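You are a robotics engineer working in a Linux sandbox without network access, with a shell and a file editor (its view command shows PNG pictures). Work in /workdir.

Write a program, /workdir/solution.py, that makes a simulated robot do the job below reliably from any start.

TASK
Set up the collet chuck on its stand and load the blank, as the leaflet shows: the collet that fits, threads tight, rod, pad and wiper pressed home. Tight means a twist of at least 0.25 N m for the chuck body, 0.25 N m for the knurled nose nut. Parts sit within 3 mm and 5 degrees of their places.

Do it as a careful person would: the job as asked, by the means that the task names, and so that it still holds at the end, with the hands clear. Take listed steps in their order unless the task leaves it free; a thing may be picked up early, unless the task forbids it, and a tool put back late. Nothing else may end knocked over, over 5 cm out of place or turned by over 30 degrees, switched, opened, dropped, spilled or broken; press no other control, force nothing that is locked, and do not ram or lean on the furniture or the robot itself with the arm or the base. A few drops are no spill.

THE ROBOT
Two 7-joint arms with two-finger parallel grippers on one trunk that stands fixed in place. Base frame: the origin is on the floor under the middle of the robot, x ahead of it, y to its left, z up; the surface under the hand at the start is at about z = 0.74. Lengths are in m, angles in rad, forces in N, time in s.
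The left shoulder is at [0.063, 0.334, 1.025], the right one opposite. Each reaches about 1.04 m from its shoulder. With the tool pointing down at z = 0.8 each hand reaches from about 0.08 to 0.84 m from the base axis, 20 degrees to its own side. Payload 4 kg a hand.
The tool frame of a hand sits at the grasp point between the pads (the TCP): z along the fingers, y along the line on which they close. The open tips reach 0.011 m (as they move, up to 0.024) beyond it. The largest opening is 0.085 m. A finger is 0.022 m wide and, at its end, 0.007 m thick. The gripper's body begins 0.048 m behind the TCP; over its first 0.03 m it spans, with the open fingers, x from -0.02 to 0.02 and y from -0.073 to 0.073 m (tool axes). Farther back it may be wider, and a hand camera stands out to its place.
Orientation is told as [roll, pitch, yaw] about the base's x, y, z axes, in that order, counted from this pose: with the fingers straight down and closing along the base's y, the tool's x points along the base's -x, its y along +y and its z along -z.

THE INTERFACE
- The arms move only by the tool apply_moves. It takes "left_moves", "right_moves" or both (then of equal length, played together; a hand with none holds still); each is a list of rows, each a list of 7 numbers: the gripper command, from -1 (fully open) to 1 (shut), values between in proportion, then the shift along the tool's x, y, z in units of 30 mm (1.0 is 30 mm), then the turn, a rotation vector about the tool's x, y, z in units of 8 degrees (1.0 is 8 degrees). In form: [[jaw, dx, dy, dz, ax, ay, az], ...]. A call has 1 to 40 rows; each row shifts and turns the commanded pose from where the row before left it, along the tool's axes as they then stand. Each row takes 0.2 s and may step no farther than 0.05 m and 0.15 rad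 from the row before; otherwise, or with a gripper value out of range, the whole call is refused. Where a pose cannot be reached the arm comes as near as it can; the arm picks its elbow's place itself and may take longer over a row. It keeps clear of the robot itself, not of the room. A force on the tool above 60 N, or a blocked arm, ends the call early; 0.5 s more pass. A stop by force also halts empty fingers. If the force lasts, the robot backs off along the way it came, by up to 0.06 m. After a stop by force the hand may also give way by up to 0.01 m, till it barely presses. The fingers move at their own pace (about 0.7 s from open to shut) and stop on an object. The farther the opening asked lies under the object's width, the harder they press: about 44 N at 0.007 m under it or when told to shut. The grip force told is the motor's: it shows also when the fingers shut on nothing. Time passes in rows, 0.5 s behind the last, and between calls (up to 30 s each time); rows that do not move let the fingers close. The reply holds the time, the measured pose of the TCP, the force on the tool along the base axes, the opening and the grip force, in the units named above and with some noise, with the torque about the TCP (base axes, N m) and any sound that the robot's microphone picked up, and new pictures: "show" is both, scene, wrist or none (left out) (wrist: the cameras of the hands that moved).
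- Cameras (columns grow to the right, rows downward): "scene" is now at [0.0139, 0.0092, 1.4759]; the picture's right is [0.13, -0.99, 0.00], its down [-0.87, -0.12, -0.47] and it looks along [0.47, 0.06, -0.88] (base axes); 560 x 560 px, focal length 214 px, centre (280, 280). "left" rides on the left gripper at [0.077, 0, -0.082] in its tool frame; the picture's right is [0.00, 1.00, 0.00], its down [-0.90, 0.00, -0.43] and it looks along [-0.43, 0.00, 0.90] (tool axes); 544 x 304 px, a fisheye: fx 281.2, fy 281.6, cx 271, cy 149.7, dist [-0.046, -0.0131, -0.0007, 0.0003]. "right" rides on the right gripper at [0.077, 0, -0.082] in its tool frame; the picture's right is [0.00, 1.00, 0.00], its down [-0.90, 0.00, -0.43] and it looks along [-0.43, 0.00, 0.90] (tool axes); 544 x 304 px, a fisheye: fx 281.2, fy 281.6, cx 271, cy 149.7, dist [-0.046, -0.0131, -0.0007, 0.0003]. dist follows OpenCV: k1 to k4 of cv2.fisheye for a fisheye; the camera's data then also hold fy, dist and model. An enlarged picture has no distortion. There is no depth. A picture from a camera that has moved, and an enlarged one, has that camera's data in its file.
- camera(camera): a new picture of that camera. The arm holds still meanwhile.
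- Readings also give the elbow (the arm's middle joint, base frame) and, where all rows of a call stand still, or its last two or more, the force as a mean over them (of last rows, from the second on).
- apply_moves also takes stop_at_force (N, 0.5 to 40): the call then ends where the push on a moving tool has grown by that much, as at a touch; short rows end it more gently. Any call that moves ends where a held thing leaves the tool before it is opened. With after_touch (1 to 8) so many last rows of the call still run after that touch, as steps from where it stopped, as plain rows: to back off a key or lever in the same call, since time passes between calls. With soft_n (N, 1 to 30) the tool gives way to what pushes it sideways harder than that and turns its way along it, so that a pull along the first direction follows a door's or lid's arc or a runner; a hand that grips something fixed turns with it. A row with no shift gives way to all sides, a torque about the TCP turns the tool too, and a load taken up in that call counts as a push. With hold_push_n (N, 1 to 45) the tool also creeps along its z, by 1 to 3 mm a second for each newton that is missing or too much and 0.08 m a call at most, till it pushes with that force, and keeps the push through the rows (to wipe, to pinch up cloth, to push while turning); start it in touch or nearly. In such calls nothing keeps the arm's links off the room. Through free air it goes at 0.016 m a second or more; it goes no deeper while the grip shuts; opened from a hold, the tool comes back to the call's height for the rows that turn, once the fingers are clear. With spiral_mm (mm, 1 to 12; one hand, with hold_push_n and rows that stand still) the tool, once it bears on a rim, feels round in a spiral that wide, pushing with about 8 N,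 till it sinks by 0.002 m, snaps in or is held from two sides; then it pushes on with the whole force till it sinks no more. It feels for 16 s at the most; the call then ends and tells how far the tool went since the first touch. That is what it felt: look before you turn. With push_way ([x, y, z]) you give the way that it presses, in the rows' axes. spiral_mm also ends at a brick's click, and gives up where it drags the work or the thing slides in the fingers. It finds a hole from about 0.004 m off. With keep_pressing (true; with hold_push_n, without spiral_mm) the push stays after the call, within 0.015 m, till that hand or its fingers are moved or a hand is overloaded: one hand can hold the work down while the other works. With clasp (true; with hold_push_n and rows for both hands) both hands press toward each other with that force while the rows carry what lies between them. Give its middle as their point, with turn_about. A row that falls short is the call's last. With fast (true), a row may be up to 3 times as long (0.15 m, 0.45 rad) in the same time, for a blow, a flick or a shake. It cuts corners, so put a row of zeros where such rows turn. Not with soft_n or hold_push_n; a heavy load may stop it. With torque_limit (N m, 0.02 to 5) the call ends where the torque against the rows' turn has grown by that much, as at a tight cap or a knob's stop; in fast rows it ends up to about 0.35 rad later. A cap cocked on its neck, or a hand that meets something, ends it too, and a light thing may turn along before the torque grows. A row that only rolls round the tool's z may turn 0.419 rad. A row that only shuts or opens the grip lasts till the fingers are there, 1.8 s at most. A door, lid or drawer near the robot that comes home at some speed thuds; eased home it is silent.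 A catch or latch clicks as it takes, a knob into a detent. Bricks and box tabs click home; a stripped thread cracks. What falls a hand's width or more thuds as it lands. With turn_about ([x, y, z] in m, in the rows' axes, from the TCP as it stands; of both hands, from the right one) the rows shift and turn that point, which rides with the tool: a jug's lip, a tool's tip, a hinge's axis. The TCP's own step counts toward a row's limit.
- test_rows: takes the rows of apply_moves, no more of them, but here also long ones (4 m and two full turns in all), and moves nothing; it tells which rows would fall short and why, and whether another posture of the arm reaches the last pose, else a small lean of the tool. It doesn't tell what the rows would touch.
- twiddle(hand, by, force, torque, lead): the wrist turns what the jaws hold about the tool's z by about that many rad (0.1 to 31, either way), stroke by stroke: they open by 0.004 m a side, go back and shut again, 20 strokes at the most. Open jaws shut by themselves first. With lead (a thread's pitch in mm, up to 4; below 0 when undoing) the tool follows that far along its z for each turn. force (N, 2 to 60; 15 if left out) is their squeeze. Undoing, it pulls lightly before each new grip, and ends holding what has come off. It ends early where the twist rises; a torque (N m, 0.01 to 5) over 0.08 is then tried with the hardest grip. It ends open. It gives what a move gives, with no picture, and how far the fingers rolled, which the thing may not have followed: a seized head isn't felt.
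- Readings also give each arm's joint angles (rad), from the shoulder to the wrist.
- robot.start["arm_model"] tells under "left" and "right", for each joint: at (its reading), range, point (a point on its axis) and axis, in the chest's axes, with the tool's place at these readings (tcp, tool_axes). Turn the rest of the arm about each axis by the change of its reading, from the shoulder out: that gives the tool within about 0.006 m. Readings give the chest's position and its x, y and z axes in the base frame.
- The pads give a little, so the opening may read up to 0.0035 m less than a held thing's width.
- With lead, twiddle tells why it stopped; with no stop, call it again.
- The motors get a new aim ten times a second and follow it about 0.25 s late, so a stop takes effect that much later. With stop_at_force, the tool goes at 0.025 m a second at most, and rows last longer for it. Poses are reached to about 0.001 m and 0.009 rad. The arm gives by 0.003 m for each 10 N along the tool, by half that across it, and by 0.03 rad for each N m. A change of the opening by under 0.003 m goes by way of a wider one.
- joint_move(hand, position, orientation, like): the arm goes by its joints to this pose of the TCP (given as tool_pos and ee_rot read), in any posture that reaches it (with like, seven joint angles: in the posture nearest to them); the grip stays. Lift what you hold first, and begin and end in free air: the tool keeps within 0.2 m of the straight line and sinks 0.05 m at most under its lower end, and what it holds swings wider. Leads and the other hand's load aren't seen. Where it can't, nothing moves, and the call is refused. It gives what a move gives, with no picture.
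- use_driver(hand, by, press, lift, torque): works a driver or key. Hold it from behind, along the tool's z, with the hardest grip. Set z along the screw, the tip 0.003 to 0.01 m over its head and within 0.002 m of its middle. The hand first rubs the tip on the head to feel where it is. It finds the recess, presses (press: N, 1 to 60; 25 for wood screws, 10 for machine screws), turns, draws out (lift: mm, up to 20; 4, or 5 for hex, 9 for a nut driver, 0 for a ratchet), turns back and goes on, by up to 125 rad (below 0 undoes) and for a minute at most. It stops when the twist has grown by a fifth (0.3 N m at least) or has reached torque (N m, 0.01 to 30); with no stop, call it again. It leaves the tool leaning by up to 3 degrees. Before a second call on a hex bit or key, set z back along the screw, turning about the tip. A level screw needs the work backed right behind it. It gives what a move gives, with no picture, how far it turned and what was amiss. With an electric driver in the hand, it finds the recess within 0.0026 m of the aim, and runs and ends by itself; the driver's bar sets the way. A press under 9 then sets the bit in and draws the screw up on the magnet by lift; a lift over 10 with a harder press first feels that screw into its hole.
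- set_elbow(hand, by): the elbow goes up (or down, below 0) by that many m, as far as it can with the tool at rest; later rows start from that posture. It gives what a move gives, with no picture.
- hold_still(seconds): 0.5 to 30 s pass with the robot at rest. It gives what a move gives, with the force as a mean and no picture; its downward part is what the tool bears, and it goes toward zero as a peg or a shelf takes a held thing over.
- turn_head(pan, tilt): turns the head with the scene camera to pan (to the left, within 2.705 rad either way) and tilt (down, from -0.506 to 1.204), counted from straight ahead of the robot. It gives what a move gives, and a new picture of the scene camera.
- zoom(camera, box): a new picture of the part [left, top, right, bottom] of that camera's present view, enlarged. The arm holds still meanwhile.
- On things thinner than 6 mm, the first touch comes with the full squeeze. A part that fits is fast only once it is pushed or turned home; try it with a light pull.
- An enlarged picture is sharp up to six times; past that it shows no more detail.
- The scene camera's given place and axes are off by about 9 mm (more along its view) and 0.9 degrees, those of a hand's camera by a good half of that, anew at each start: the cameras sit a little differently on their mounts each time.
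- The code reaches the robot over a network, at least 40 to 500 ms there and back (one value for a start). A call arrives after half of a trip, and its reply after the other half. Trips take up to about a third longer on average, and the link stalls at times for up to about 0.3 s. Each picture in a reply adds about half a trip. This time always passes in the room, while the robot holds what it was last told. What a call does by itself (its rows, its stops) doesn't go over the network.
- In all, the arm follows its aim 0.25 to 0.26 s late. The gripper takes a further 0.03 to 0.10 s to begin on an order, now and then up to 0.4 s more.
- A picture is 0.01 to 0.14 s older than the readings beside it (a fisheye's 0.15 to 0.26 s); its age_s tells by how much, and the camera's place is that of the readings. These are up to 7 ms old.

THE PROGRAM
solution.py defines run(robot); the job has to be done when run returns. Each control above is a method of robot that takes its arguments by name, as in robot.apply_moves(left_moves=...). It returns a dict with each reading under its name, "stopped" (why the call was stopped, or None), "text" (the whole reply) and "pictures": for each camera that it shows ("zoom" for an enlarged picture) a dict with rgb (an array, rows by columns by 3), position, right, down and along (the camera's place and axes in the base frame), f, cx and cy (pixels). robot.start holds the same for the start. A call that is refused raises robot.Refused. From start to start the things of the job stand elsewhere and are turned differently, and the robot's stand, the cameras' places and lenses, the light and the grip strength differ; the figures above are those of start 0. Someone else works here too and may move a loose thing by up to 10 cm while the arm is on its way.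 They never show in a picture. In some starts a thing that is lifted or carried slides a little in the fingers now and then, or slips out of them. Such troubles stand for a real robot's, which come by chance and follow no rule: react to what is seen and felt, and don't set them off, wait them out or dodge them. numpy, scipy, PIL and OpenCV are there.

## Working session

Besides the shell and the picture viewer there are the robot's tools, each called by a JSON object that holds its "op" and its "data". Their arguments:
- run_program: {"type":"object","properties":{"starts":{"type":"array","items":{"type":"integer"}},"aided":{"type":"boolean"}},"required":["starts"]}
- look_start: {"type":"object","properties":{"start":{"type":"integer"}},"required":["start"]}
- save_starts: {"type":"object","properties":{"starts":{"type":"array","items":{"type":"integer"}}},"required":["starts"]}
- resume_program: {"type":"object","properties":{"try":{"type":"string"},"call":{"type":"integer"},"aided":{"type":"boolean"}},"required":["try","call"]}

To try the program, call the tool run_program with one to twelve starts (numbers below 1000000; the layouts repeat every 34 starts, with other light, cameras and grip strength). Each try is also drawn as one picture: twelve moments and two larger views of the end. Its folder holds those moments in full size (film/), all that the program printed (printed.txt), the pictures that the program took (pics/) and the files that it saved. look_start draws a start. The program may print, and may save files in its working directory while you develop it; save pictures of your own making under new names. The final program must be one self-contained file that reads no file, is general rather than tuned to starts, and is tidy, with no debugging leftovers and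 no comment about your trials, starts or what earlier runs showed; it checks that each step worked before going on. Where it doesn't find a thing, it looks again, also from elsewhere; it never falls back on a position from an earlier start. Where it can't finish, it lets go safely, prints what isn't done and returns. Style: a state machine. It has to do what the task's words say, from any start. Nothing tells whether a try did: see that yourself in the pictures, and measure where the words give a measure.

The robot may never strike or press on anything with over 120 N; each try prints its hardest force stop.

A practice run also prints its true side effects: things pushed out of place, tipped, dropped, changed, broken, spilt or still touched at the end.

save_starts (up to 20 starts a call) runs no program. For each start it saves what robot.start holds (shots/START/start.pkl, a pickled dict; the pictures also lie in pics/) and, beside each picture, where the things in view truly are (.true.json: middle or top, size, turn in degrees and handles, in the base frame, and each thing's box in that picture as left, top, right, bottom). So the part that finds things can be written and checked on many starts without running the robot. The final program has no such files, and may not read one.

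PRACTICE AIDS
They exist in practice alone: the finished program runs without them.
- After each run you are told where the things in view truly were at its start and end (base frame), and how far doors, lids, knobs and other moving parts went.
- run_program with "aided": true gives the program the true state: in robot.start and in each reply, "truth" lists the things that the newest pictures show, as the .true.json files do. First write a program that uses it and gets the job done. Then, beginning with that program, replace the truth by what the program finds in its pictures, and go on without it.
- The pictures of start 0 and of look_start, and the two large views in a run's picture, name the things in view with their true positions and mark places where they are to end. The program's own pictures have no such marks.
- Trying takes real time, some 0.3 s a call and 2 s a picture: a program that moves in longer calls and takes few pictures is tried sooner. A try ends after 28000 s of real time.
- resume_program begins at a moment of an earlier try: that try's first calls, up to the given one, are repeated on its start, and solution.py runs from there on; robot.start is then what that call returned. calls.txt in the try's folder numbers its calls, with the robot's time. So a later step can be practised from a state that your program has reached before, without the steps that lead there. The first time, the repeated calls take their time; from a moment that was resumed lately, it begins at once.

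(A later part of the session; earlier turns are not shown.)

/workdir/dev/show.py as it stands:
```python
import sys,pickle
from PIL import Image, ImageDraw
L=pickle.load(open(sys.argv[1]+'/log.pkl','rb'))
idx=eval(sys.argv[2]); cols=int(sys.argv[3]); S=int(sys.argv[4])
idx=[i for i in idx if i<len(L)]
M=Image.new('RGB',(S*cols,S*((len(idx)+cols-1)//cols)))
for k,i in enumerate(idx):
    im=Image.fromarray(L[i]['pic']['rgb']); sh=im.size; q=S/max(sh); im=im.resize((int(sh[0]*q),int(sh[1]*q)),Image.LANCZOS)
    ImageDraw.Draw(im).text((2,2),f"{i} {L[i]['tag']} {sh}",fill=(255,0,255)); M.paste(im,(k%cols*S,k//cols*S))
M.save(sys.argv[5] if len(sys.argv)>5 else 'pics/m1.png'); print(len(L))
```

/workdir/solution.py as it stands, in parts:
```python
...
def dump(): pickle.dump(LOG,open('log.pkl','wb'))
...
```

```bash
cd /workdir; cat runs/007_start0/printed.txt | grep -v -E "^#[0-9]+ (at|grip|lift)" | sed 's/stop=None//; s/, /,/g; s/: the force on.*//' | cut -c1-250 | head -52;  python3 dev/show.py runs/007_start0 "range(0,24)" 6 280
```

```text
[0.621,0.74,0.604,1.283,-0.415,1.236,-2.344]
[-0.768,0.215,-0.52,1.806,0.119,1.147,2.855]
    truth red band collet [0.439,-0.107,0.79] tilt 0 yaw -9.0 [0.769,0.81]
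#16 over t=250.5 p=[0.5953,0.1603,0.8984] r=[0.0,-0.002,-0.806] F=[0.0,-1.0,-0.9] M=[-0.01,0.02,0.0] w=0.0421 g=43.7
    truth red band collet [0.596,0.16,0.876] tilt 0 yaw -9.0 [0.856,0.897]
#18 foot 92.0 t=253.0 p=[0.5954,0.1611,0.8741] r=[0.0,-0.002,-0.796] F=[-0.4,1.2,-3.2] M=[-0.01,0.02,0.0] w=0.0421 g=43.4 stopped in row 8 (left hand)
#19 push foot 91.7 t=255.2 p=[0.5956,0.1613,0.8738] r=[-0.007,-0.003,-0.798] F=[-3.8,-0.1,8.4] M=[-0.13,0.27,-0.04] w=0.0421 g=43.6
    truth red band collet [0.596,0.16,0.848] tilt 0 yaw -8.0 [0.828,0.869]
    truth slim sleeve blank [0.627,-0.066,0.806] tilt 0 yaw 87.0 [0.77,0.841]
#34 over t=273.7 p=[0.5949,0.1602,0.9359] r=[0.0,0.002,-0.801] F=[0.8,-0.4,-0.4] M=[0.03,0.03,0.02] w=0.0246 g=43.9
    truth slim sleeve blank [0.595,0.16,0.907] tilt 0 yaw 87.0 [0.872,0.942]
#36 foot 96.3 t=276.6 p=[0.5945,0.1601,0.9003] r=[-0.005,-0.004,-0.792] F=[0.1,1.0,0.3] M=[0.01,0.01,0.0] w=0.0246 g=44.0 stopped in row 9 (left hand)
#37 push foot 96.3 t=278.9 p=[0.5945,0.1601,0.9003] r=[-0.003,-0.004,-0.792] F=[-2.2,0.5,10.8] M=[0.07,0.05,0.01] w=0.0246 g=43.8
    truth slim sleeve blank [0.594,0.16,0.871] tilt 0 yaw 87.0 [0.836,0.906]
    truth bronze thrust ring [0.659,0.538,0.773] tilt 1 yaw 19.0 [0.769,0.778]
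#52 over t=298.9 p=[0.5947,0.16,0.9348] r=[-0.002,-0.002,-0.796] F=[0.5,-0.4,-0.6] M=[0.02,0.02,-0.01] w=0.0429 g=43.5
    truth bronze thrust ring [0.595,0.16,0.915] tilt 0 yaw 19.0 [0.91,0.92]
#54 foot 124.4 t=302.4 p=[0.5943,0.1605,0.8885] r=[0.007,-0.003,-0.805] F=[-0.1,0.2,1.0] M=[-0.01,-0.01,0.01] w=0.0429 g=43.6 stopped in row 11 (left hand)
#55 push foot 124.3 t=304.6 p=[0.5945,0.1605,0.8884] r=[0.003,-0.005,-0.806] F=[-2.8,0.7,10.2] M=[-0.09,0.18,-0.05] w=0.0429 g=43.4
    truth bronze thrust ring [0.595,0.16,0.868] tilt 0 yaw 19.0 [0.864,0.873]
#65  t=319.7 p=[0.7843,-0.2573,0.7672] r=[0.003,-0.293,-0.002] F=[0.2,0.5,-0.5] M=[-0.07,0.0,0.0] w=0.0577 g=43.3
#69  t=327.6 p=[0.4475,-0.0298,0.7674] r=[0.002,-0.299,-0.002] F=[1.2,-0.3,-3.9] M=[0.01,0.02,-0.02] w=0.0577 g=43.1 stopped in row 4 (right hand)
    truth knurled nose nut [0.449,-0.03,0.758] tilt 0 yaw 173.0 [0.74,0.775]
    truth knurled nose nut [0.451,-0.03,0.789] tilt 0 yaw 173.0 [0.771,0.807]
#86 over t=350.2 p=[0.5953,0.1597,0.9358] r=[-0.005,0.003,-0.805] F=[0.9,-0.2,-1.8] M=[-0.02,-0.02,0.02] w=0.0575 g=43.5
    truth knurled nose nut [0.595,0.159,0.928] tilt 1 yaw 173.0 [0.91,0.946]
#88 foot 108.1 t=354.4 p=[0.5949,0.16,0.8734] r=[0.002,0.0,-0.803] F=[1.2,0.1,-2.2] M=[0.04,-0.1,0.04] w=0.0575 g=43.9 stopped in row 16 (left hand)
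#89 push foot 108.0 t=356.6 p=[0.5949,0.1601,0.8733] r=[0.002,-0.005,-0.804] F=[0.6,-0.8,6.3] M=[-0.01,0.02,0.02] w=0.0575 g=43.5
    truth knurled nose nut [0.595,0.16,0.866] tilt 0 yaw 173.0 [0.848,0.883]
#91 turn t=362.1 p=[0.5947,0.16,0.8717] r=[-0.004,-0.01,0.29] F=[-1.0,1.1,8.0] M=[-0.01,0.04,0.05] w=0.0575 g=43.5
    truth knurled nose nut [0.595,0.16,0.864] tilt 0 yaw -124.0 [0.847,0.882]
[-0.185,1.014,-1.098,1.316,0.901,1.321,1.943]
#93 back t=369.5 p=[0.5936,0.1614,0.8659] r=[0.007,0.002,-0.801] F=[-0.4,2.8,0.4] M=[-0.01,-0.07,0.02] w=0.0581 g=43.9
#94 turn t=374.3 p=[0.5929,0.1595,0.8646] r=[0.0,-0.002,0.281] F=[-2.5,-1.8,0.7] M=[-0.43,-0.18,0.0] w=0.0581 g=43.7
    truth knurled nose nut [0.595,0.16,0.863] tilt 0 yaw -63.0 [0.846,0.881]
[-0.197,1.054,-1.15,1.318,0.951,1.349,1.923]
#96 back t=381.1 p=[0.594,0.1608,0.8655] r=[0.009,0.0,-0.801] F=[3.2,0.6,-1.2] M=[0.13,-0.39,0.04] w=0.0576 g=43.8
#97 turn t=385.9 p=[0.594,0.1597,0.8639] r=[-0.002,-0.004,0.286] F=[1.2,-0.4,1.9] M=[0.45,0.06,0.01] w=0.0576 g=43.3
    truth knurled nose nut [0.595,0.16,0.862] tilt 0 yaw 0.0 [0.844,0.88]
[-0.204,1.068,-1.176,1.321,0.976,1.36,1.906]
#99 back t=392.9 p=[0.5944,0.1607,0.8632] r=[0.005,0.003,-0.8] F=[-0.7,-0.4,-0.2] M=[0.48,-0.47,0.0] w=0.0579 g=44.1
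#100 turn t=396.8 p=[0.5943,0.1615,0.8624] r=[-0.005,0.003,1.956] F=[-0.3,3.4,1.9] M=[0.12,0.14,-0.31] w=0.0577 g=42.6 stopped in row 10 (left hand): the torque grew by the amount asked; the commanded pose is now the measured one
    truth knurled nose nut [0.595,0.16,0.861] tilt 0 yaw 164.0 [0.844,0.879]
[0.117,0.787,-0.351,1.342,0.286,1.056,0.674]
#102 tw t=408.6 p=[0.5944,0.1616,0.8622] r=[-0.002,0.002,1.958] F=[-1.2,0.2,0.9] M=[-0.02,0.01,0.02] w=0.072 g=0.1 fingers rolled: 0.017 strokes: 2 stopped: the twist at the wrist rose to the torque asked for
    truth knurled nose nut [0.595,0.16,0.861] tilt 0 yaw 163.0 [0.844,0.879]
[0.555,0.691,0.482,1.196,-0.304,1.325,-2.442]
    truth orange wiper ring [0.654,-0.003,0.778] tilt 0 yaw 6.0 [0.771,0.785]
#119 over t=434.2 p=[0.5963,0.1599,0.941] r=[0.004,0.003,-0.804] F=[-0.4,-0.1,-0.3] M=[0.01,-0.02,-0.02] w=0.0416 g=43.5
    truth orange wiper ring [0.596,0.16,0.918] tilt 0 yaw 6.0 [0.911,0.925]
#121 foot 166.1 t=435.9 p=[0.5964,0.1596,0.9359] r=[0.004,0.003,-0.806] F=[0.2,-0.5,0.1] M=[-0.03,-0.01,0.01] w=0.0416 g=43.2 stopped in row 4 (left hand)
#122 push foot 165.5 t=438.2 p=[0.5965,0.1601,0.9353] r=[-0.003,-0.002,-0.798] F=[-2.6,-1.9,8.7] M=[-0.01,0.19,-0.02] w=0.0416 g=43.6
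22
```

View /workdir/pics/m1.png

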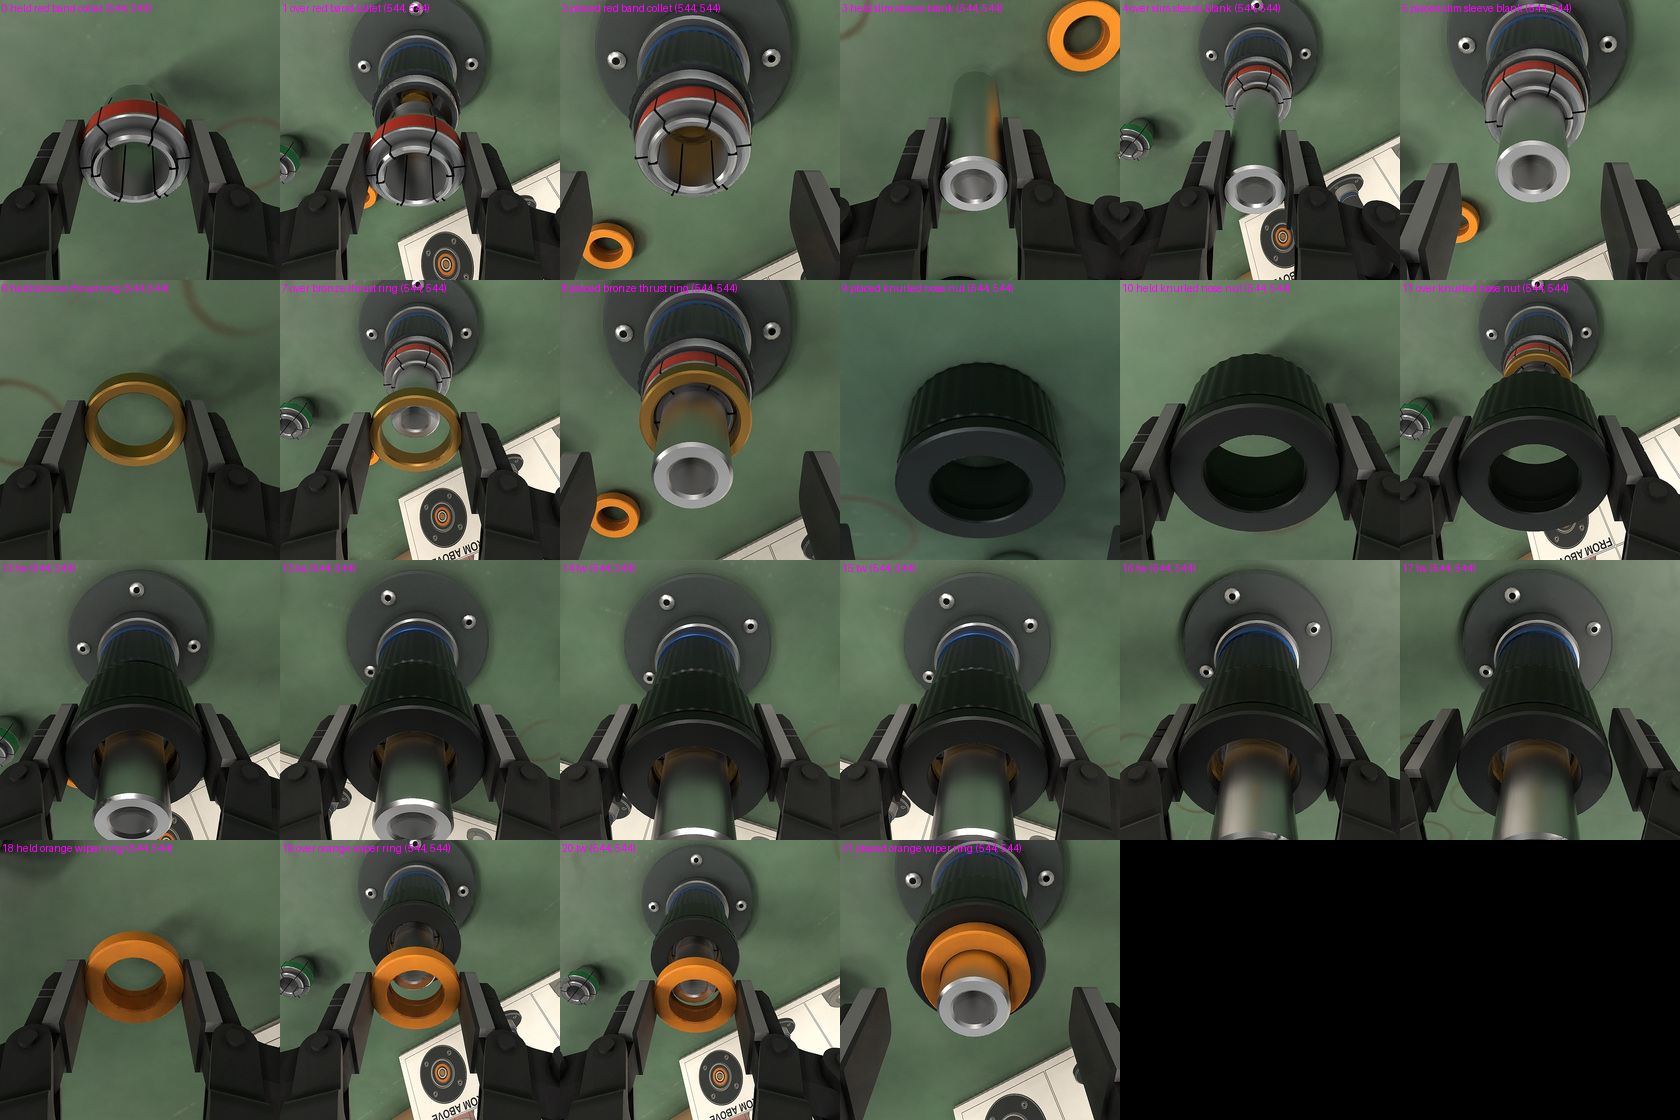

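```bash
cd /workdir
python3 - <<'E'
import pickle
for s in list(range(14)):
    d=pickle.load(open(f'shots/{s}/start.pkl','rb'))
    print(s,d['left_ee_rot'][2],d['left_joint angles'][2::4],d['right_joint angles'][2::4],end=' | ')
E
python3 -c "import torch" ; python3 -c "import sklearn"; python3 -c "import matplotlib"; python3 -c "import cv2;print(cv2.__version__)"; ls runs/007_start0/film; python3 - <<'E'
from PIL import Image
import pickle
a=Image.fromarray(pickle.load(open('/workdir/shots/8/start.pkl','rb'))['pictures']['scene']['rgb']).crop((90,110,230,250)).resize((560,560),Image.LANCZOS)
b=Image.fromarray(pickle.load(open('/workdir/shots/6/start.pkl','rb'))['pictures']['scene']['rgb']).crop((50,170,190,310)).resize((560,560),Image.LANCZOS)
M=Image.new('RGB',(1120,560));M.paste(a,(0,0));M.paste(b,(560,0));M.save('/workdir/pics/m1.png')
E
```

```text
0 0.0 [1.131, -2.642] [-0.684, 2.506] | 1 0.002 [0.726, -2.772] [0.009, 2.347] | 2 0.0 [-1.222, 2.59] [-0.328, 2.475] | 3 0.0 [-0.846, 2.456] [-1.239, 2.45] | 4 0.002 [-1.536, 2.506] [-0.295, 2.461] | 5 0.0 [-0.625, 2.588] [-0.803, 2.552] | 6 0.002 [1.443, 2.204] [-0.908, 2.519] | 7 0.0 [-0.574, 2.585] [-0.881, 2.557] | 8 0.0 [-1.257, 2.48] [-1.035, 2.45] | 9 0.0 [-0.552, 2.611] [-1.112, 2.471] | 10 0.0 [-0.531, 2.412] [-1.215, 2.604] | 11 0.0 [-0.728, 2.731] [-0.55, 2.512] | 12 0.0 [-1.168, 2.632] [-0.789, 2.512] | 13 0.002 [-0.539, 2.662] [-0.761, 2.492] | 4.12.0
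00_198s.png
01_224s.png
02_253s.png
03_267s.png
04_282s.png
05_298s.png
06_330s.png
07_348s.png
08_369s.png
09_393s.png
10_441s.png
11_449s.pngTraceback (most recent call last):
  File "<string>", line 1, in <module>
    import torch
ModuleNotFoundError: No module named 'torch'
Traceback (most recent call last):
  File "<string>", line 1, in <module>
    import sklearn
ModuleNotFoundError: No module named 'sklearn'
Traceback (most recent call last):
  File "<string>", line 1, in <module>
    import matplotlib
ModuleNotFoundError: No module named 'matplotlib'
```

View /workdir/pics/m1.png

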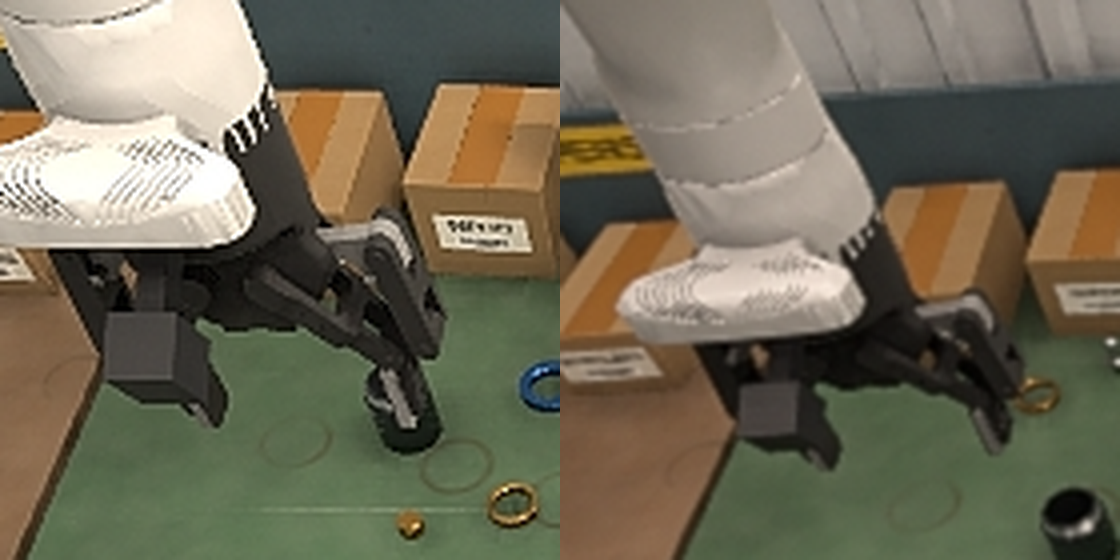

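```bash
cd /workdir; mkdir -p src; cat > src/10_head.py <<'E'
"""Sets up a collet chuck on its stand and loads the blank."""
from dataclasses import dataclass

import cv2
import numpy as np
from scipy.optimize import least_squares
from scipy.spatial.transform import Rotation

MM = 0.001
BENCH = 0.74
UP = np.array([0.0, 0.0, 1.0])
TOOL_DOWN = np.diag([-1.0, 1.0, -1.0])


# ---------------------------------------------------------------- geometry

def unit(v):
    return v / (np.linalg.norm(v, axis=-1, keepdims=True) + 1e-12)


def length(v):
    return float(np.linalg.norm(v))


def rot(vector):
    return Rotation.from_rotvec(vector).as_matrix()


def swing(a, b):
    """The shortest rotation vector that takes the direction a to b."""
    axis = np.cross(a, b)
    return unit(axis) * np.arctan2(length(axis), a @ b)


def at_height(point, z):
    return np.array([point[0], point[1], z])


def tool_axes(yaw, lean=0.0):
    """Fingers down, turned by yaw and leaning about the line on which they close."""
    return rot(UP * yaw) @ rot([0.0, lean, 0.0]) @ TOOL_DOWN


def split_axes(axes):
    """Tool axes as a yaw followed by a tilt (a level rotation vector)."""
    tilt = swing(-UP, axes[:, 2])
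    level = rot(-tilt) @ axes @ TOOL_DOWN
    return np.arctan2(level[1, 0], level[0, 0]), tilt


def tip_reach(opening):
    """How far the finger tips stand beyond the TCP; the fingers swing on links."""
    link = 57 * MM
    return 24.5 * MM - link + np.sqrt(link ** 2 - (opening / 2 - 5 * MM) ** 2)


E
cat > src/50_arm.py <<'E'
# ---------------------------------------------------------------- the robot

class Trouble(Exception):
    """A step did not go as it should."""


class Link:
    """The robot, with its latest readings and the sounds heard since they were cleared."""

    def __init__(self, robot):
        self.robot = robot
        self.readings = robot.start
        self.sounds = ""

    def call(self, control, **arguments):
        try:
            reply = getattr(self.robot, control)(**arguments)
        except self.robot.Refused as refusal:
            raise Trouble(f"{control} was refused: {refusal}") from refusal
        if "left_tool_pos" in reply:
            self.readings = reply
        self.sounds += "".join(line for line in reply["text"].splitlines() if "heard" in line)
        return reply


class Arm:
    """One arm with its gripper and its hand camera."""

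    MAX_OPENING = 85 * MM
    WRIST_TO_TCP = 0.3095
    WRIST_RANGE = (0.27, 0.725)
    ROW_SHIFT, ROW_TURN = 30 * MM, np.radians(8)

    def __init__(self, link, side):
        self.link, self.side = link, side
        self.sign = 1 if side == "left" else -1
        start = link.robot.start
        self.shoulder = (np.array(start["chest position"])
                         + np.array(start["arm_model"][side]["point"][1]) @ np.array(start["chest axes"]))
        self.jaw = -1.0

    def read(self, name):
        return self.link.readings[f"{self.side}_{name}"]

    @property
    def position(self):
        return np.array(self.read("tool_pos"))

    @property
    def axes(self):
        return Rotation.from_euler("xyz", self.read("ee_rot")).as_matrix() @ TOOL_DOWN

    def bearing(self, point):
        return np.arctan2(point[1] - self.shoulder[1], point[0] - self.shoulder[0])

    def yaw_for(self, point, spin):
        """Spin is the wrist's roll, clockwise from above; it has its stops near 0 and 2 pi."""
        return self.bearing(point) - spin

    def spin_at(self, position, axes):
        return (self.bearing(position) - split_axes(axes)[0]) % (2 * np.pi)

    @property
    def spin(self):
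        by_joint = np.pi + self.sign * self.read("joint angles")[6]
        spin = self.spin_at(self.position, self.axes)
        return spin + 2 * np.pi * round((by_joint - spin) / (2 * np.pi))

    def reaches(self, position, axes):
        wrist = position - self.WRIST_TO_TCP * axes[:, 2]
        return self.WRIST_RANGE[0] < length(wrist - self.shoulder) < self.WRIST_RANGE[1]

    def row(self, shift=(0, 0, 0), turn=(0, 0, 0)):
        return [float(v) for v in (self.jaw, *np.divide(shift, self.ROW_SHIFT), *np.divide(turn, self.ROW_TURN))]

    def rows_to(self, position, axes, step):
        """Rows along a straight line that roll the wrist the way round that is free of its stops."""
        start, current = self.position, self.axes
        yaw, tilt = split_axes(current)
        end_tilt = split_axes(axes)[1]
        turn = self.yaw_for(position, self.spin_at(position, axes)) - self.yaw_for(start, self.spin)
        if abs(abs(turn) - 2 * np.pi) < 0.05:
            turn -= np.sign(turn) * 2 * np.pi
        count = int(max(length(position - start) / step, (abs(turn) + length(end_tilt - tilt)) / 0.145)) + 1
        rows = []
        for share in np.arange(1, count + 1) / count:
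            following = rot(tilt + share * (end_tilt - tilt)) @ tool_axes(yaw + share * turn)
            rows.append(self.row((position - start) @ current / count,
                                 Rotation.from_matrix(current.T @ following).as_rotvec()))
            current = following
        return rows

    def play(self, rows, **options):
        """Plays the rows; returns why they were stopped, or None."""
        for first in range(0, len(rows), 40):
            reply = self.link.call("apply_moves", **{f"{self.side}_moves": rows[first:first + 40]}, **options)
            if reply["stopped"]:
                return reply["stopped"]
        return None

    def set_opening(self, opening):
        """The fingers go to this opening during the next move."""
        self.jaw = float(np.clip(1 - 2 * opening / self.MAX_OPENING, -1, 1))

    def move(self, position, axes=None, step=45 * MM):
        return self.play(self.rows_to(position, self.axes if axes is None else axes, step) + [self.row()])


E
cat > dev/d1.py <<'E'
import pickle
LOG=[]
def run(robot):
    link=Link(robot); arms={s:Arm(link,s) for s in('left','right')}
    T={t['name']:t for t in robot.start['truth']}
    def keep(r,tag,a=None):
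        for t in r.get('truth') or []: T[t['name']]=t
        for k,p in r['pictures'].items():
            LOG.append(dict(tag=tag,pic=p,hand=a and a.side,pose=a and (a.position,a.axes),truth=dict(T)))
    def park(a):
        p=np.array([.33,a.sign*.58,1.02]); sp=1.0 if a.spin<np.pi else 5.3
        a.move(at_height(a.position,max(.97,a.position[2]))) if a.position[2]<.95 else None
        a.move(p,tool_axes(a.yaw_for(p,sp))); print('park',a.side,a.read('joint angles'),a.read('elbow'))
    def zoom(a,X,rad,tag):
        p,R=a.position,a.axes; q=np.radians(25.46)
        c=p+R@[.077,0,-.082];C=R@np.array([[0,1,0],[-np.cos(q),0,-np.sin(q)],[-np.sin(q),0,np.cos(q)]]).T
        v=(X-c)@C; rr=np.hypot(*v[:2])+1e-9; th=np.arctan2(rr,v[2]); u=np.array([271,149.7])+281*th*(1-.046*th*th)*v[:2]/rr
        k=min(150,281*rad/length(v)); u=np.clip(u,k,[544-k,304-k])
        keep(link.call('zoom',camera=a.side,box=[int(x) for x in(*(u-k),*(u+k))]),tag,a)
    def view(a,X,spin,d,rad,tag,back=0.,lean0=0):
        yaw=a.yaw_for(X,spin); b=a.bearing(X); ax=np.array([np.sin(b),-np.cos(b),0])
        for lean in np.arange(lean0,1,.03):
            R=rot(ax*lean)@tool_axes(yaw); p=X-R@[back,0,d]
            if a.reaches(p,R): break
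        a.move(p,R); print(tag,a.side,round(lean,2),((a.position-p)*1000).round(1),a.read('joint angles'),a.read('elbow'),link.readings['time'])
        zoom(a,X,rad,tag)
    try:
        for a in arms.values(): park(a)
        r=link.call('turn_head',pan=0.,tilt=.9); keep(r,'scene'); P=r['pictures']['scene']
        C=np.array([P['right'],P['down'],P['along']]).T
        S=np.array(T['stop rod holder']['centre'])+[.035,-.17,0]
        for x in (.45,.76):
            for y in (-.36,0,.36):
                v=(np.array([x+S[0]-.6,y+S[1],.76])-P['position'])@C; u=v[:2]/v[2]*P['f']+280; k=P['f']*.22/v[2]
                keep(link.call('zoom',camera='scene',box=[int(x) for x in(*(u-k),*(u+k))]),'tile')
        for a in arms.values():
            flip=lambda s: s if a.spin<np.pi else 2*np.pi-s
            sp=[flip(s) for s in (.7,1.6,2.5,1.2)]
            X=at_height(S,.79)
            view(a,X,sp[0],.17,.09,'stand',-.02); view(a,X,sp[1],.08,.07,'stand'); view(a,X,sp[2],.08,.07,'stand'); view(a,X,sp[0],.09,.07,'stand',0,.3)
            for n,t in sorted(T.items(),key=lambda q:a.sign*q[1]['centre'][1]):
                if 'carton' in n or 'leaflet' in n or 'holder' in n or abs(t['centre'][1]-S[1])>.55: continue
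                if a.sign*(t['centre'][1]-S[1]/2)<0: continue
                X=np.array(t['centre']); view(a,X,sp[3],.885-X[2],.06,n,-.015)
            park(a)
    finally: pickle.dump(LOG,open('log.pkl','wb'))
E
cat src/10_head.py src/50_arm.py dev/d1.py > solution.py; python3 - <<'E'
import pickle
for s in list(range(14))+[34,35,36,37]:
    d=pickle.load(open(f'/workdir/shots/{s}/start.pkl','rb'))
    print(d['left_joint angles'][1::4],d['right_joint angles'][1::4],end=' | ')
E
df -h /workdir | tail -1
```

```text
[0.422, 1.339] [0.545, 1.431] | [0.318, 1.503] [0.34, 1.496] | [0.468, 1.611] [0.391, 1.473] | [0.571, 1.407] [0.574, 1.442] | [0.565, 1.602] [0.41, 1.52] | [0.258, 1.482] [0.278, 1.442] | [-0.806, 1.682] [0.522, 1.356] | [0.269, 1.381] [0.274, 1.417] | [0.332, 1.497] [0.344, 1.454] | [0.25, 1.405] [0.548, 1.482] | [0.417, 1.337] [0.546, 1.503] | [0.374, 1.349] [0.319, 1.529] | [0.438, 1.506] [0.305, 1.463] | [0.209, 1.433] [0.552, 1.349] | [0.408, 1.428] [0.358, 1.543] | [-0.792, 1.813] [0.332, 1.368] | [0.157, 1.497] [0.311, 1.501] | [0.36, 1.525] [0.545, 1.417] | /dev/vda        252G  1.6G   80G   2% /
```

{"op": "run_program", "data": {"starts": [1,2,3,4,5,6,7,8,9,10,11,12], "aided": true}}

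```text
start 1: the program ran to its end; ended at 62 s after 49 calls; force stops 0; side effects: none; picture: runs/008_start1/film.png
truly, at the start (base frame, m): blue spacer ring middle [0.638, 0.488, 0.745], turned -113.0 degrees; red band collet middle [0.539, 0.084, 0.761], turned 96.0 degrees; slim sleeve blank middle [0.41, 0.048, 0.775], turned 3.0 degrees; bronze thrust ring middle [0.559, 0.591, 0.744], turned 172.0 degrees; stop rod middle [0.634, 0.271, 0.762], turned -114.0 degrees; brass stop pad middle [0.469, 0.292, 0.747], turned 133.0 degrees; chuck body middle [0.512, 0.494, 0.771], turned 54.0 degrees; knurled nose nut middle [0.679, 0.091, 0.758], turned 110.0 degrees; orange wiper ring middle [0.751, -0.141, 0.747], turned 126.0 degrees; stop rod holder middle [0.56, 0.33, 0.749], turned -90.0 degrees; green band collet middle [0.56, -0.01, 0.761], turned -90.0 degrees
truly, at the end (base frame, m): blue spacer ring middle [0.638, 0.488, 0.745], turned -113.0 degrees; red band collet middle [0.539, 0.084, 0.761], turned 96.0 degrees; slim sleeve blank middle [0.41, 0.048, 0.775], turned 3.0 degrees; bronze thrust ring middle [0.559, 0.591, 0.744], turned 172.0 degrees; stop rod middle [0.634, 0.271, 0.762], turned -114.0 degrees; brass stop pad middle [0.469, 0.292, 0.747], turned 133.0 degrees; chuck body middle [0.512, 0.494, 0.771], turned 54.0 degrees; knurled nose nut middle [0.679, 0.091, 0.758], turned 110.0 degrees; orange wiper ring middle [0.751, -0.141, 0.747], turned 126.0 degrees; stop rod holder middle [0.56, 0.33, 0.749], turned -90.0 degrees
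park left [-0.087, 0.209, 0.817, 1.777, -0.162, 1.222, -1.93] [0.149, 0.3471, 1.4352]
park right [-0.082, 0.206, 0.822, 1.766, -0.161, 1.232, 2.342] [0.1521, -0.3462, 1.4347]
stand left 0.0 [-2.7 -2.7  2.6] [0.501, 0.635, 0.391, 1.264, -0.237, 1.288, -2.236] [0.2817, 0.2158, 1.3591] 11.1
stand left 0.0 [ 1.6 -1.9  0.9] [0.389, 0.752, 0.154, 1.325, -0.122, 1.072, -1.438] [0.3292, 0.2288, 1.3306] 13.4
stand left 0.0 [1.3 0.7 0.1] [0.267, 0.756, -0.066, 1.323, 0.052, 1.066, -0.665] [0.3385, 0.2603, 1.3332] 15.7
stand left 0.3 [-0.5  0.6  0. ] [0.564, 0.548, 0.38, 1.805, -0.408, 0.553, -2.072] [0.2514, 0.2152, 1.3822] 19.6
red band collet left 0.0 [ 1.4 -1.3 -0.3] [0.6, 0.684, 0.265, 1.424, -0.19, 1.061, -1.752] [0.2834, 0.187, 1.3506] 21.9
knurled nose nut left 0.0 [-0.6  0.9 -0.3] [0.443, 0.984, 0.29, 0.806, -0.246, 1.377, -1.796] [0.3786, 0.1826, 1.2559] 23.6
stop rod left 0.0 [-0.7 -3.9  2.6] [0.265, 0.761, 0.353, 1.278, -0.269, 1.143, -1.728] [0.3427, 0.259, 1.3264] 25.6
brass stop pad left 0.0 [ 0.   7.4 -2.2] [0.291, 0.44, 0.353, 1.902, -0.202, 0.833, -1.669] [0.2361, 0.2829, 1.4019] 27.3
blue spacer ring left 0.0 [ 0.7 -1.9 -1.9] [-0.079, 0.833, 0.438, 1.171, -0.34, 1.208, -1.686] [0.3696, 0.3595, 1.3067] 29.4
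chuck body left 0.0 [-0.6 -2.4  3.4] [-0.061, 0.578, 0.483, 1.665, -0.312, 0.976, -1.627] [0.2909, 0.3517, 1.3754] 30.9
bronze thrust ring left 0.0 [ 0.6 -0.4 -1.9] [-0.234, 0.763, 0.506, 1.335, -0.372, 1.14, -1.637] [0.3444, 0.4043, 1.3267] 32.4
park left [-0.131, 0.188, 0.754, 1.773, -0.141, 1.229, -1.963] [0.1439, 0.3478, 1.4382]
stand right 0.06 [ 1.   6.  -1.4] [0.77, 1.108, 0.065, 0.288, -0.063, 1.686, 2.44] [0.3354, -0.0721, 1.2126] 40.4
stand right 0.06 [-1.9 -4.   1.6] [0.778, 1.15, 0.199, 0.473, -0.185, 1.468, 1.602] [0.3403, -0.0644, 1.1943] 42.7
stand right 0.06 [ 0.9  1.  -0.2] [0.791, 1.176, 0.288, 0.426, -0.274, 1.494, 0.717] [0.3366, -0.056, 1.1858] 45.0
stand right 0.3 [-0.7  0.  -0.2] [0.719, 0.862, -0.044, 1.127, 0.04, 0.85, 2.429] [0.3043, -0.1243, 1.2974] 49.1
slim sleeve blank right 0.0 [ 0.3 -1.5 -3.1] [0.878, 0.627, 0.051, 1.531, -0.037, 0.986, 1.958] [0.2207, -0.1417, 1.3658] 51.0
green band collet right 0.0 [-0.3 -1.7  1.3] [0.651, 0.791, 0.122, 1.19, -0.093, 1.169, 1.993] [0.3028, -0.1548, 1.3204] 52.7
orange wiper ring right 0.03 [1.8 4.6 3. ] [0.323, 1.164, 0.187, 0.389, -0.171, 1.567, 1.96] [0.4261, -0.212, 1.1896] 54.9
park right [-0.278, 0.176, 0.574, 1.772, -0.105, 1.22, 2.278] [0.1351, -0.3577, 1.4387]

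start 2: the program ran to its end; ended at 59 s after 49 calls; force stops 0; side effects: none; picture: runs/008_start2/film.png
truly, at the start (base frame, m): blue spacer ring middle [0.795, 0.39, 0.745], turned 120.0 degrees; red band collet middle [0.619, -0.167, 0.761], turned -92.0 degrees; slim sleeve blank middle [0.561, -0.01, 0.775], turned -82.0 degrees; bronze thrust ring middle [0.571, 0.243, 0.744], turned -164.0 degrees; stop rod middle [0.739, 0.176, 0.762], turned -129.0 degrees; brass stop pad middle [0.649, 0.503, 0.747], turned 33.0 degrees; chuck body middle [0.781, 0.281, 0.771], turned -177.0 degrees; knurled nose nut middle [0.528, 0.133, 0.758], turned -46.0 degrees; orange wiper ring middle [0.696, -0.224, 0.747], turned 143.0 degrees; green band collet middle [0.66, -0.06, 0.761], turned -90.0 degrees; stop rod holder middle [0.66, 0.28, 0.749], turned -90.0 degrees
truly, at the end (base frame, m): blue spacer ring middle [0.795, 0.39, 0.745], turned 120.0 degrees; red band collet middle [0.619, -0.167, 0.761], turned -92.0 degrees; slim sleeve blank middle [0.561, -0.01, 0.775], turned -82.0 degrees; bronze thrust ring middle [0.571, 0.243, 0.744], turned -164.0 degrees; stop rod middle [0.739, 0.176, 0.762], turned -129.0 degrees; brass stop pad middle [0.649, 0.503, 0.747], turned 33.0 degrees; chuck body middle [0.781, 0.281, 0.771], turned -177.0 degrees; knurled nose nut middle [0.528, 0.133, 0.758], turned -46.0 degrees; orange wiper ring middle [0.696, -0.224, 0.747], turned 143.0 degrees
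park left [-1.395, 0.26, -0.808, 1.731, 0.199, 1.236, 1.962] [0.0716, 0.4332, 1.4338]
park right [-0.482, 0.173, 0.321, 1.763, -0.058, 1.215, 2.217] [0.1225, -0.368, 1.4417]
stand left 0.0 [1.1 1.4 0.6] [0.15, 1.051, -0.852, 0.599, 0.716, 1.656, 2.19] [0.4218, 0.2851, 1.2381] 12.1
stand left 0.0 [-0.8 -0.1  1.7] [0.134, 1.124, -0.73, 0.705, 0.653, 1.463, 1.29] [0.4351, 0.2857, 1.2102] 14.3
stand left 0.0 [ 0.6 -0.5 -0.4] [0.169, 1.103, -0.572, 0.693, 0.504, 1.438, 0.452] [0.4315, 0.2718, 1.218] 16.5
stand left 0.3 [0.1 0.1 0.7] [-0.113, 0.942, -0.923, 1.34, 0.934, 0.974, 1.847] [0.3942, 0.3754, 1.2768] 20.4
knurled nose nut left 0.0 [ 0.2 -0.1 -0.6] [-0.079, 0.801, -0.902, 1.531, 0.67, 1.138, 1.379] [0.3573, 0.36, 1.3208] 22.4
stop rod left 0.0 [ 0.9 -0.1  0.3] [0.099, 1.189, -0.752, 0.482, 0.682, 1.587, 1.745] [0.4472, 0.2992, 1.1844] 24.8
bronze thrust ring left 0.0 [-0.7  0.9 -1.4] [-0.278, 0.801, -0.857, 1.497, 0.648, 1.14, 1.414] [0.348, 0.4201, 1.3199] 26.8
chuck body left 0.06 [ 0.1 -1.6 -0.6] [-0.052, 1.194, -0.756, 0.476, 0.698, 1.531, 1.752] [0.4486, 0.3572, 1.1826] 28.8
blue spacer ring left 0.09 [0.4 0.6 0.2] [-0.202, 1.185, -0.723, 0.49, 0.675, 1.485, 1.751] [0.438, 0.4161, 1.1861] 30.4
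brass stop pad left 0.0 [-0.7  0.1  1.1] [-0.578, 0.96, -0.761, 1.072, 0.625, 1.319, 1.562] [0.3428, 0.5201, 1.2686] 32.0
park left [-1.513, 0.312, -0.99, 1.731, 0.274, 1.253, 1.885] [0.0597, 0.4577, 1.4287]
stand right 0.18 [-0.4 -0.5 -0.1] [0.569, 1.023, -0.23, 0.518, 0.208, 1.431, 2.374] [0.3665, -0.1401, 1.2452] 39.9
stand right 0.18 [ 0.4 -0.8  1.1] [0.583, 1.178, -0.108, 0.435, 0.105, 1.349, 1.52] [0.3873, -0.1207, 1.1875] 42.1
stand right 0.18 [ 0.2  0.4 -0. ] [0.604, 1.176, -0.007, 0.436, 0.01, 1.347, 0.649] [0.3817, -0.1115, 1.1871] 44.4
stand right 0.3 [ 0.7 -0.5  0.2] [0.487, 1.011, -0.321, 0.852, 0.319, 1.011, 2.3] [0.378, -0.1689, 1.2489] 48.0
slim sleeve blank right 0.0 [-1.   0.1  0.1] [0.494, 0.812, -0.204, 1.173, 0.162, 1.18, 1.819] [0.3311, -0.1909, 1.3148] 50.1
green band collet right 0.0 [ 0.1 -0.5 -0.5] [0.379, 0.977, -0.175, 0.822, 0.145, 1.354, 1.868] [0.3834, -0.2053, 1.2591] 51.5
red band collet right 0.0 [-0.6  0.1  1.7] [0.236, 0.771, -0.14, 1.239, 0.11, 1.136, 1.855] [0.3438, -0.2661, 1.3258] 53.1
orange wiper ring right 0.0 [ 1.   1.2 -0.8] [0.14, 0.935, -0.113, 0.904, 0.089, 1.306, 1.876] [0.3949, -0.2853, 1.2745] 54.6
park right [-0.609, 0.175, 0.171, 1.752, -0.035, 1.218, 2.196] [0.1175, -0.3808, 1.4424]

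start 3: the program ran to its end; ended at 69 s after 49 calls; force stops 0; side effects: none; picture: runs/008_start3/film.png
truly, at the start (base frame, m): blue spacer ring middle [0.441, 0.039, 0.745], turned -104.0 degrees; red band collet middle [0.714, -0.072, 0.761], turned -3.0 degrees; slim sleeve blank middle [0.755, -0.33, 0.775], turned -42.0 degrees; bronze thrust ring middle [0.579, 0.103, 0.744], turned 177.0 degrees; stop rod middle [0.627, 0.171, 0.762], turned -65.0 degrees; brass stop pad middle [0.726, -0.003, 0.747], turned 77.0 degrees; chuck body middle [0.483, 0.246, 0.771], turned -179.0 degrees; knurled nose nut middle [0.444, -0.054, 0.758], turned 174.0 degrees; orange wiper ring middle [0.485, -0.3, 0.747], turned 70.0 degrees; stop rod holder middle [0.56, 0.18, 0.749], turned -90.0 degrees; green band collet middle [0.56, -0.16, 0.761], turned -90.0 degrees; chuck leaflet middle [0.866, 0.012, 0.873], turned -90.0 degrees
truly, at the end (base frame, m): blue spacer ring middle [0.441, 0.039, 0.745], turned -104.0 degrees; red band collet middle [0.714, -0.072, 0.761], turned -3.0 degrees; slim sleeve blank middle [0.755, -0.33, 0.775], turned -42.0 degrees; bronze thrust ring middle [0.579, 0.103, 0.744], turned 177.0 degrees; stop rod middle [0.627, 0.171, 0.762], turned -65.0 degrees; brass stop pad middle [0.726, -0.003, 0.747], turned 77.0 degrees; chuck body middle [0.483, 0.246, 0.771], turned -179.0 degrees; knurled nose nut middle [0.444, -0.054, 0.758], turned 174.0 degrees; orange wiper ring middle [0.485, -0.3, 0.747], turned 70.0 degrees
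park left [-1.042, 0.201, -0.342, 1.747, 0.065, 1.206, 2.107] [0.0935, 0.4039, 1.4366]
park right [-1.443, 0.295, -0.901, 1.731, 0.248, 1.237, 1.89] [0.0695, -0.4465, 1.4311]
stand left 0.0 [ 1.1  1.2 -0.1] [0.281, 0.899, -0.744, 0.915, 0.559, 1.504, 2.133] [0.3736, 0.2454, 1.2918] 13.1
stand left 0.0 [ 0.1 -1.6  1.2] [0.326, 0.955, -0.525, 1.016, 0.445, 1.267, 1.297] [0.3851, 0.2247, 1.2702] 15.6
stand left 0.0 [-0.6 -1.2 -0.1] [0.403, 0.923, -0.325, 1.019, 0.276, 1.237, 0.492] [0.3688, 0.2054, 1.281] 18.1
stand left 0.3 [ 0.2 -1.1 -0.9] [0.113, 0.782, -0.737, 1.546, 0.768, 0.78, 1.869] [0.3507, 0.3054, 1.3277] 22.2
blue spacer ring left 0.0 [-1.4  1.4 -0.9] [0.229, 0.674, -0.723, 1.644, 0.503, 1.016, 1.491] [0.3162, 0.2758, 1.3563] 24.3
bronze thrust ring left 0.0 [ 1.7  0.4 -1.6] [0.113, 0.827, -0.63, 1.295, 0.487, 1.169, 1.587] [0.3651, 0.3044, 1.3115] 26.2
stop rod left 0.0 [-1.2 -3.3  1. ] [0.026, 0.864, -0.59, 1.189, 0.469, 1.225, 1.616] [0.376, 0.3259, 1.3021] 27.7
chuck body left 0.0 [-0.2  1.7 -1.1] [-0.209, 0.555, -0.634, 1.81, 0.41, 0.911, 1.536] [0.2722, 0.3835, 1.3837] 29.6
park left [-1.093, 0.204, -0.421, 1.735, 0.087, 1.227, 2.077] [0.0949, 0.4039, 1.4363]
stand right 0.0 [-1.6 -1.3 11. ] [0.269, 0.967, -0.977, 0.855, 0.752, 1.593, 2.063] [0.3931, -0.2464, 1.2681] 38.4
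stand right 0.0 [ 0.4  1.  -5.3] [0.279, 1.049, -0.789, 0.96, 0.682, 1.349, 1.197] [0.4105, -0.237, 1.2379] 41.7
stand right 0.0 [0.4 0.2 2.1] [0.328, 1.005, -0.63, 0.944, 0.536, 1.33, 0.365] [0.3952, -0.218, 1.2524] 44.2
stand right 0.3 [-0.6  0.  -0.1] [0.052, 0.895, -0.97, 1.499, 0.981, 0.929, 1.752] [0.387, -0.3198, 1.289] 48.3
brass stop pad right 0.09 [ 1.8 -0.4 -0.8] [0.335, 1.223, -0.843, 0.435, 0.796, 1.525, 1.742] [0.4339, -0.207, 1.1733] 50.7
knurled nose nut right 0.0 [-0.8 -2.5  0.1] [0.061, 0.777, -1.005, 1.662, 0.721, 1.119, 1.3] [0.352, -0.3189, 1.3273] 53.3
red band collet right 0.0 [-2.1 -0.8 -1.9] [0.251, 1.213, -0.831, 0.452, 0.759, 1.606, 1.738] [0.4433, -0.2434, 1.1753] 56.2
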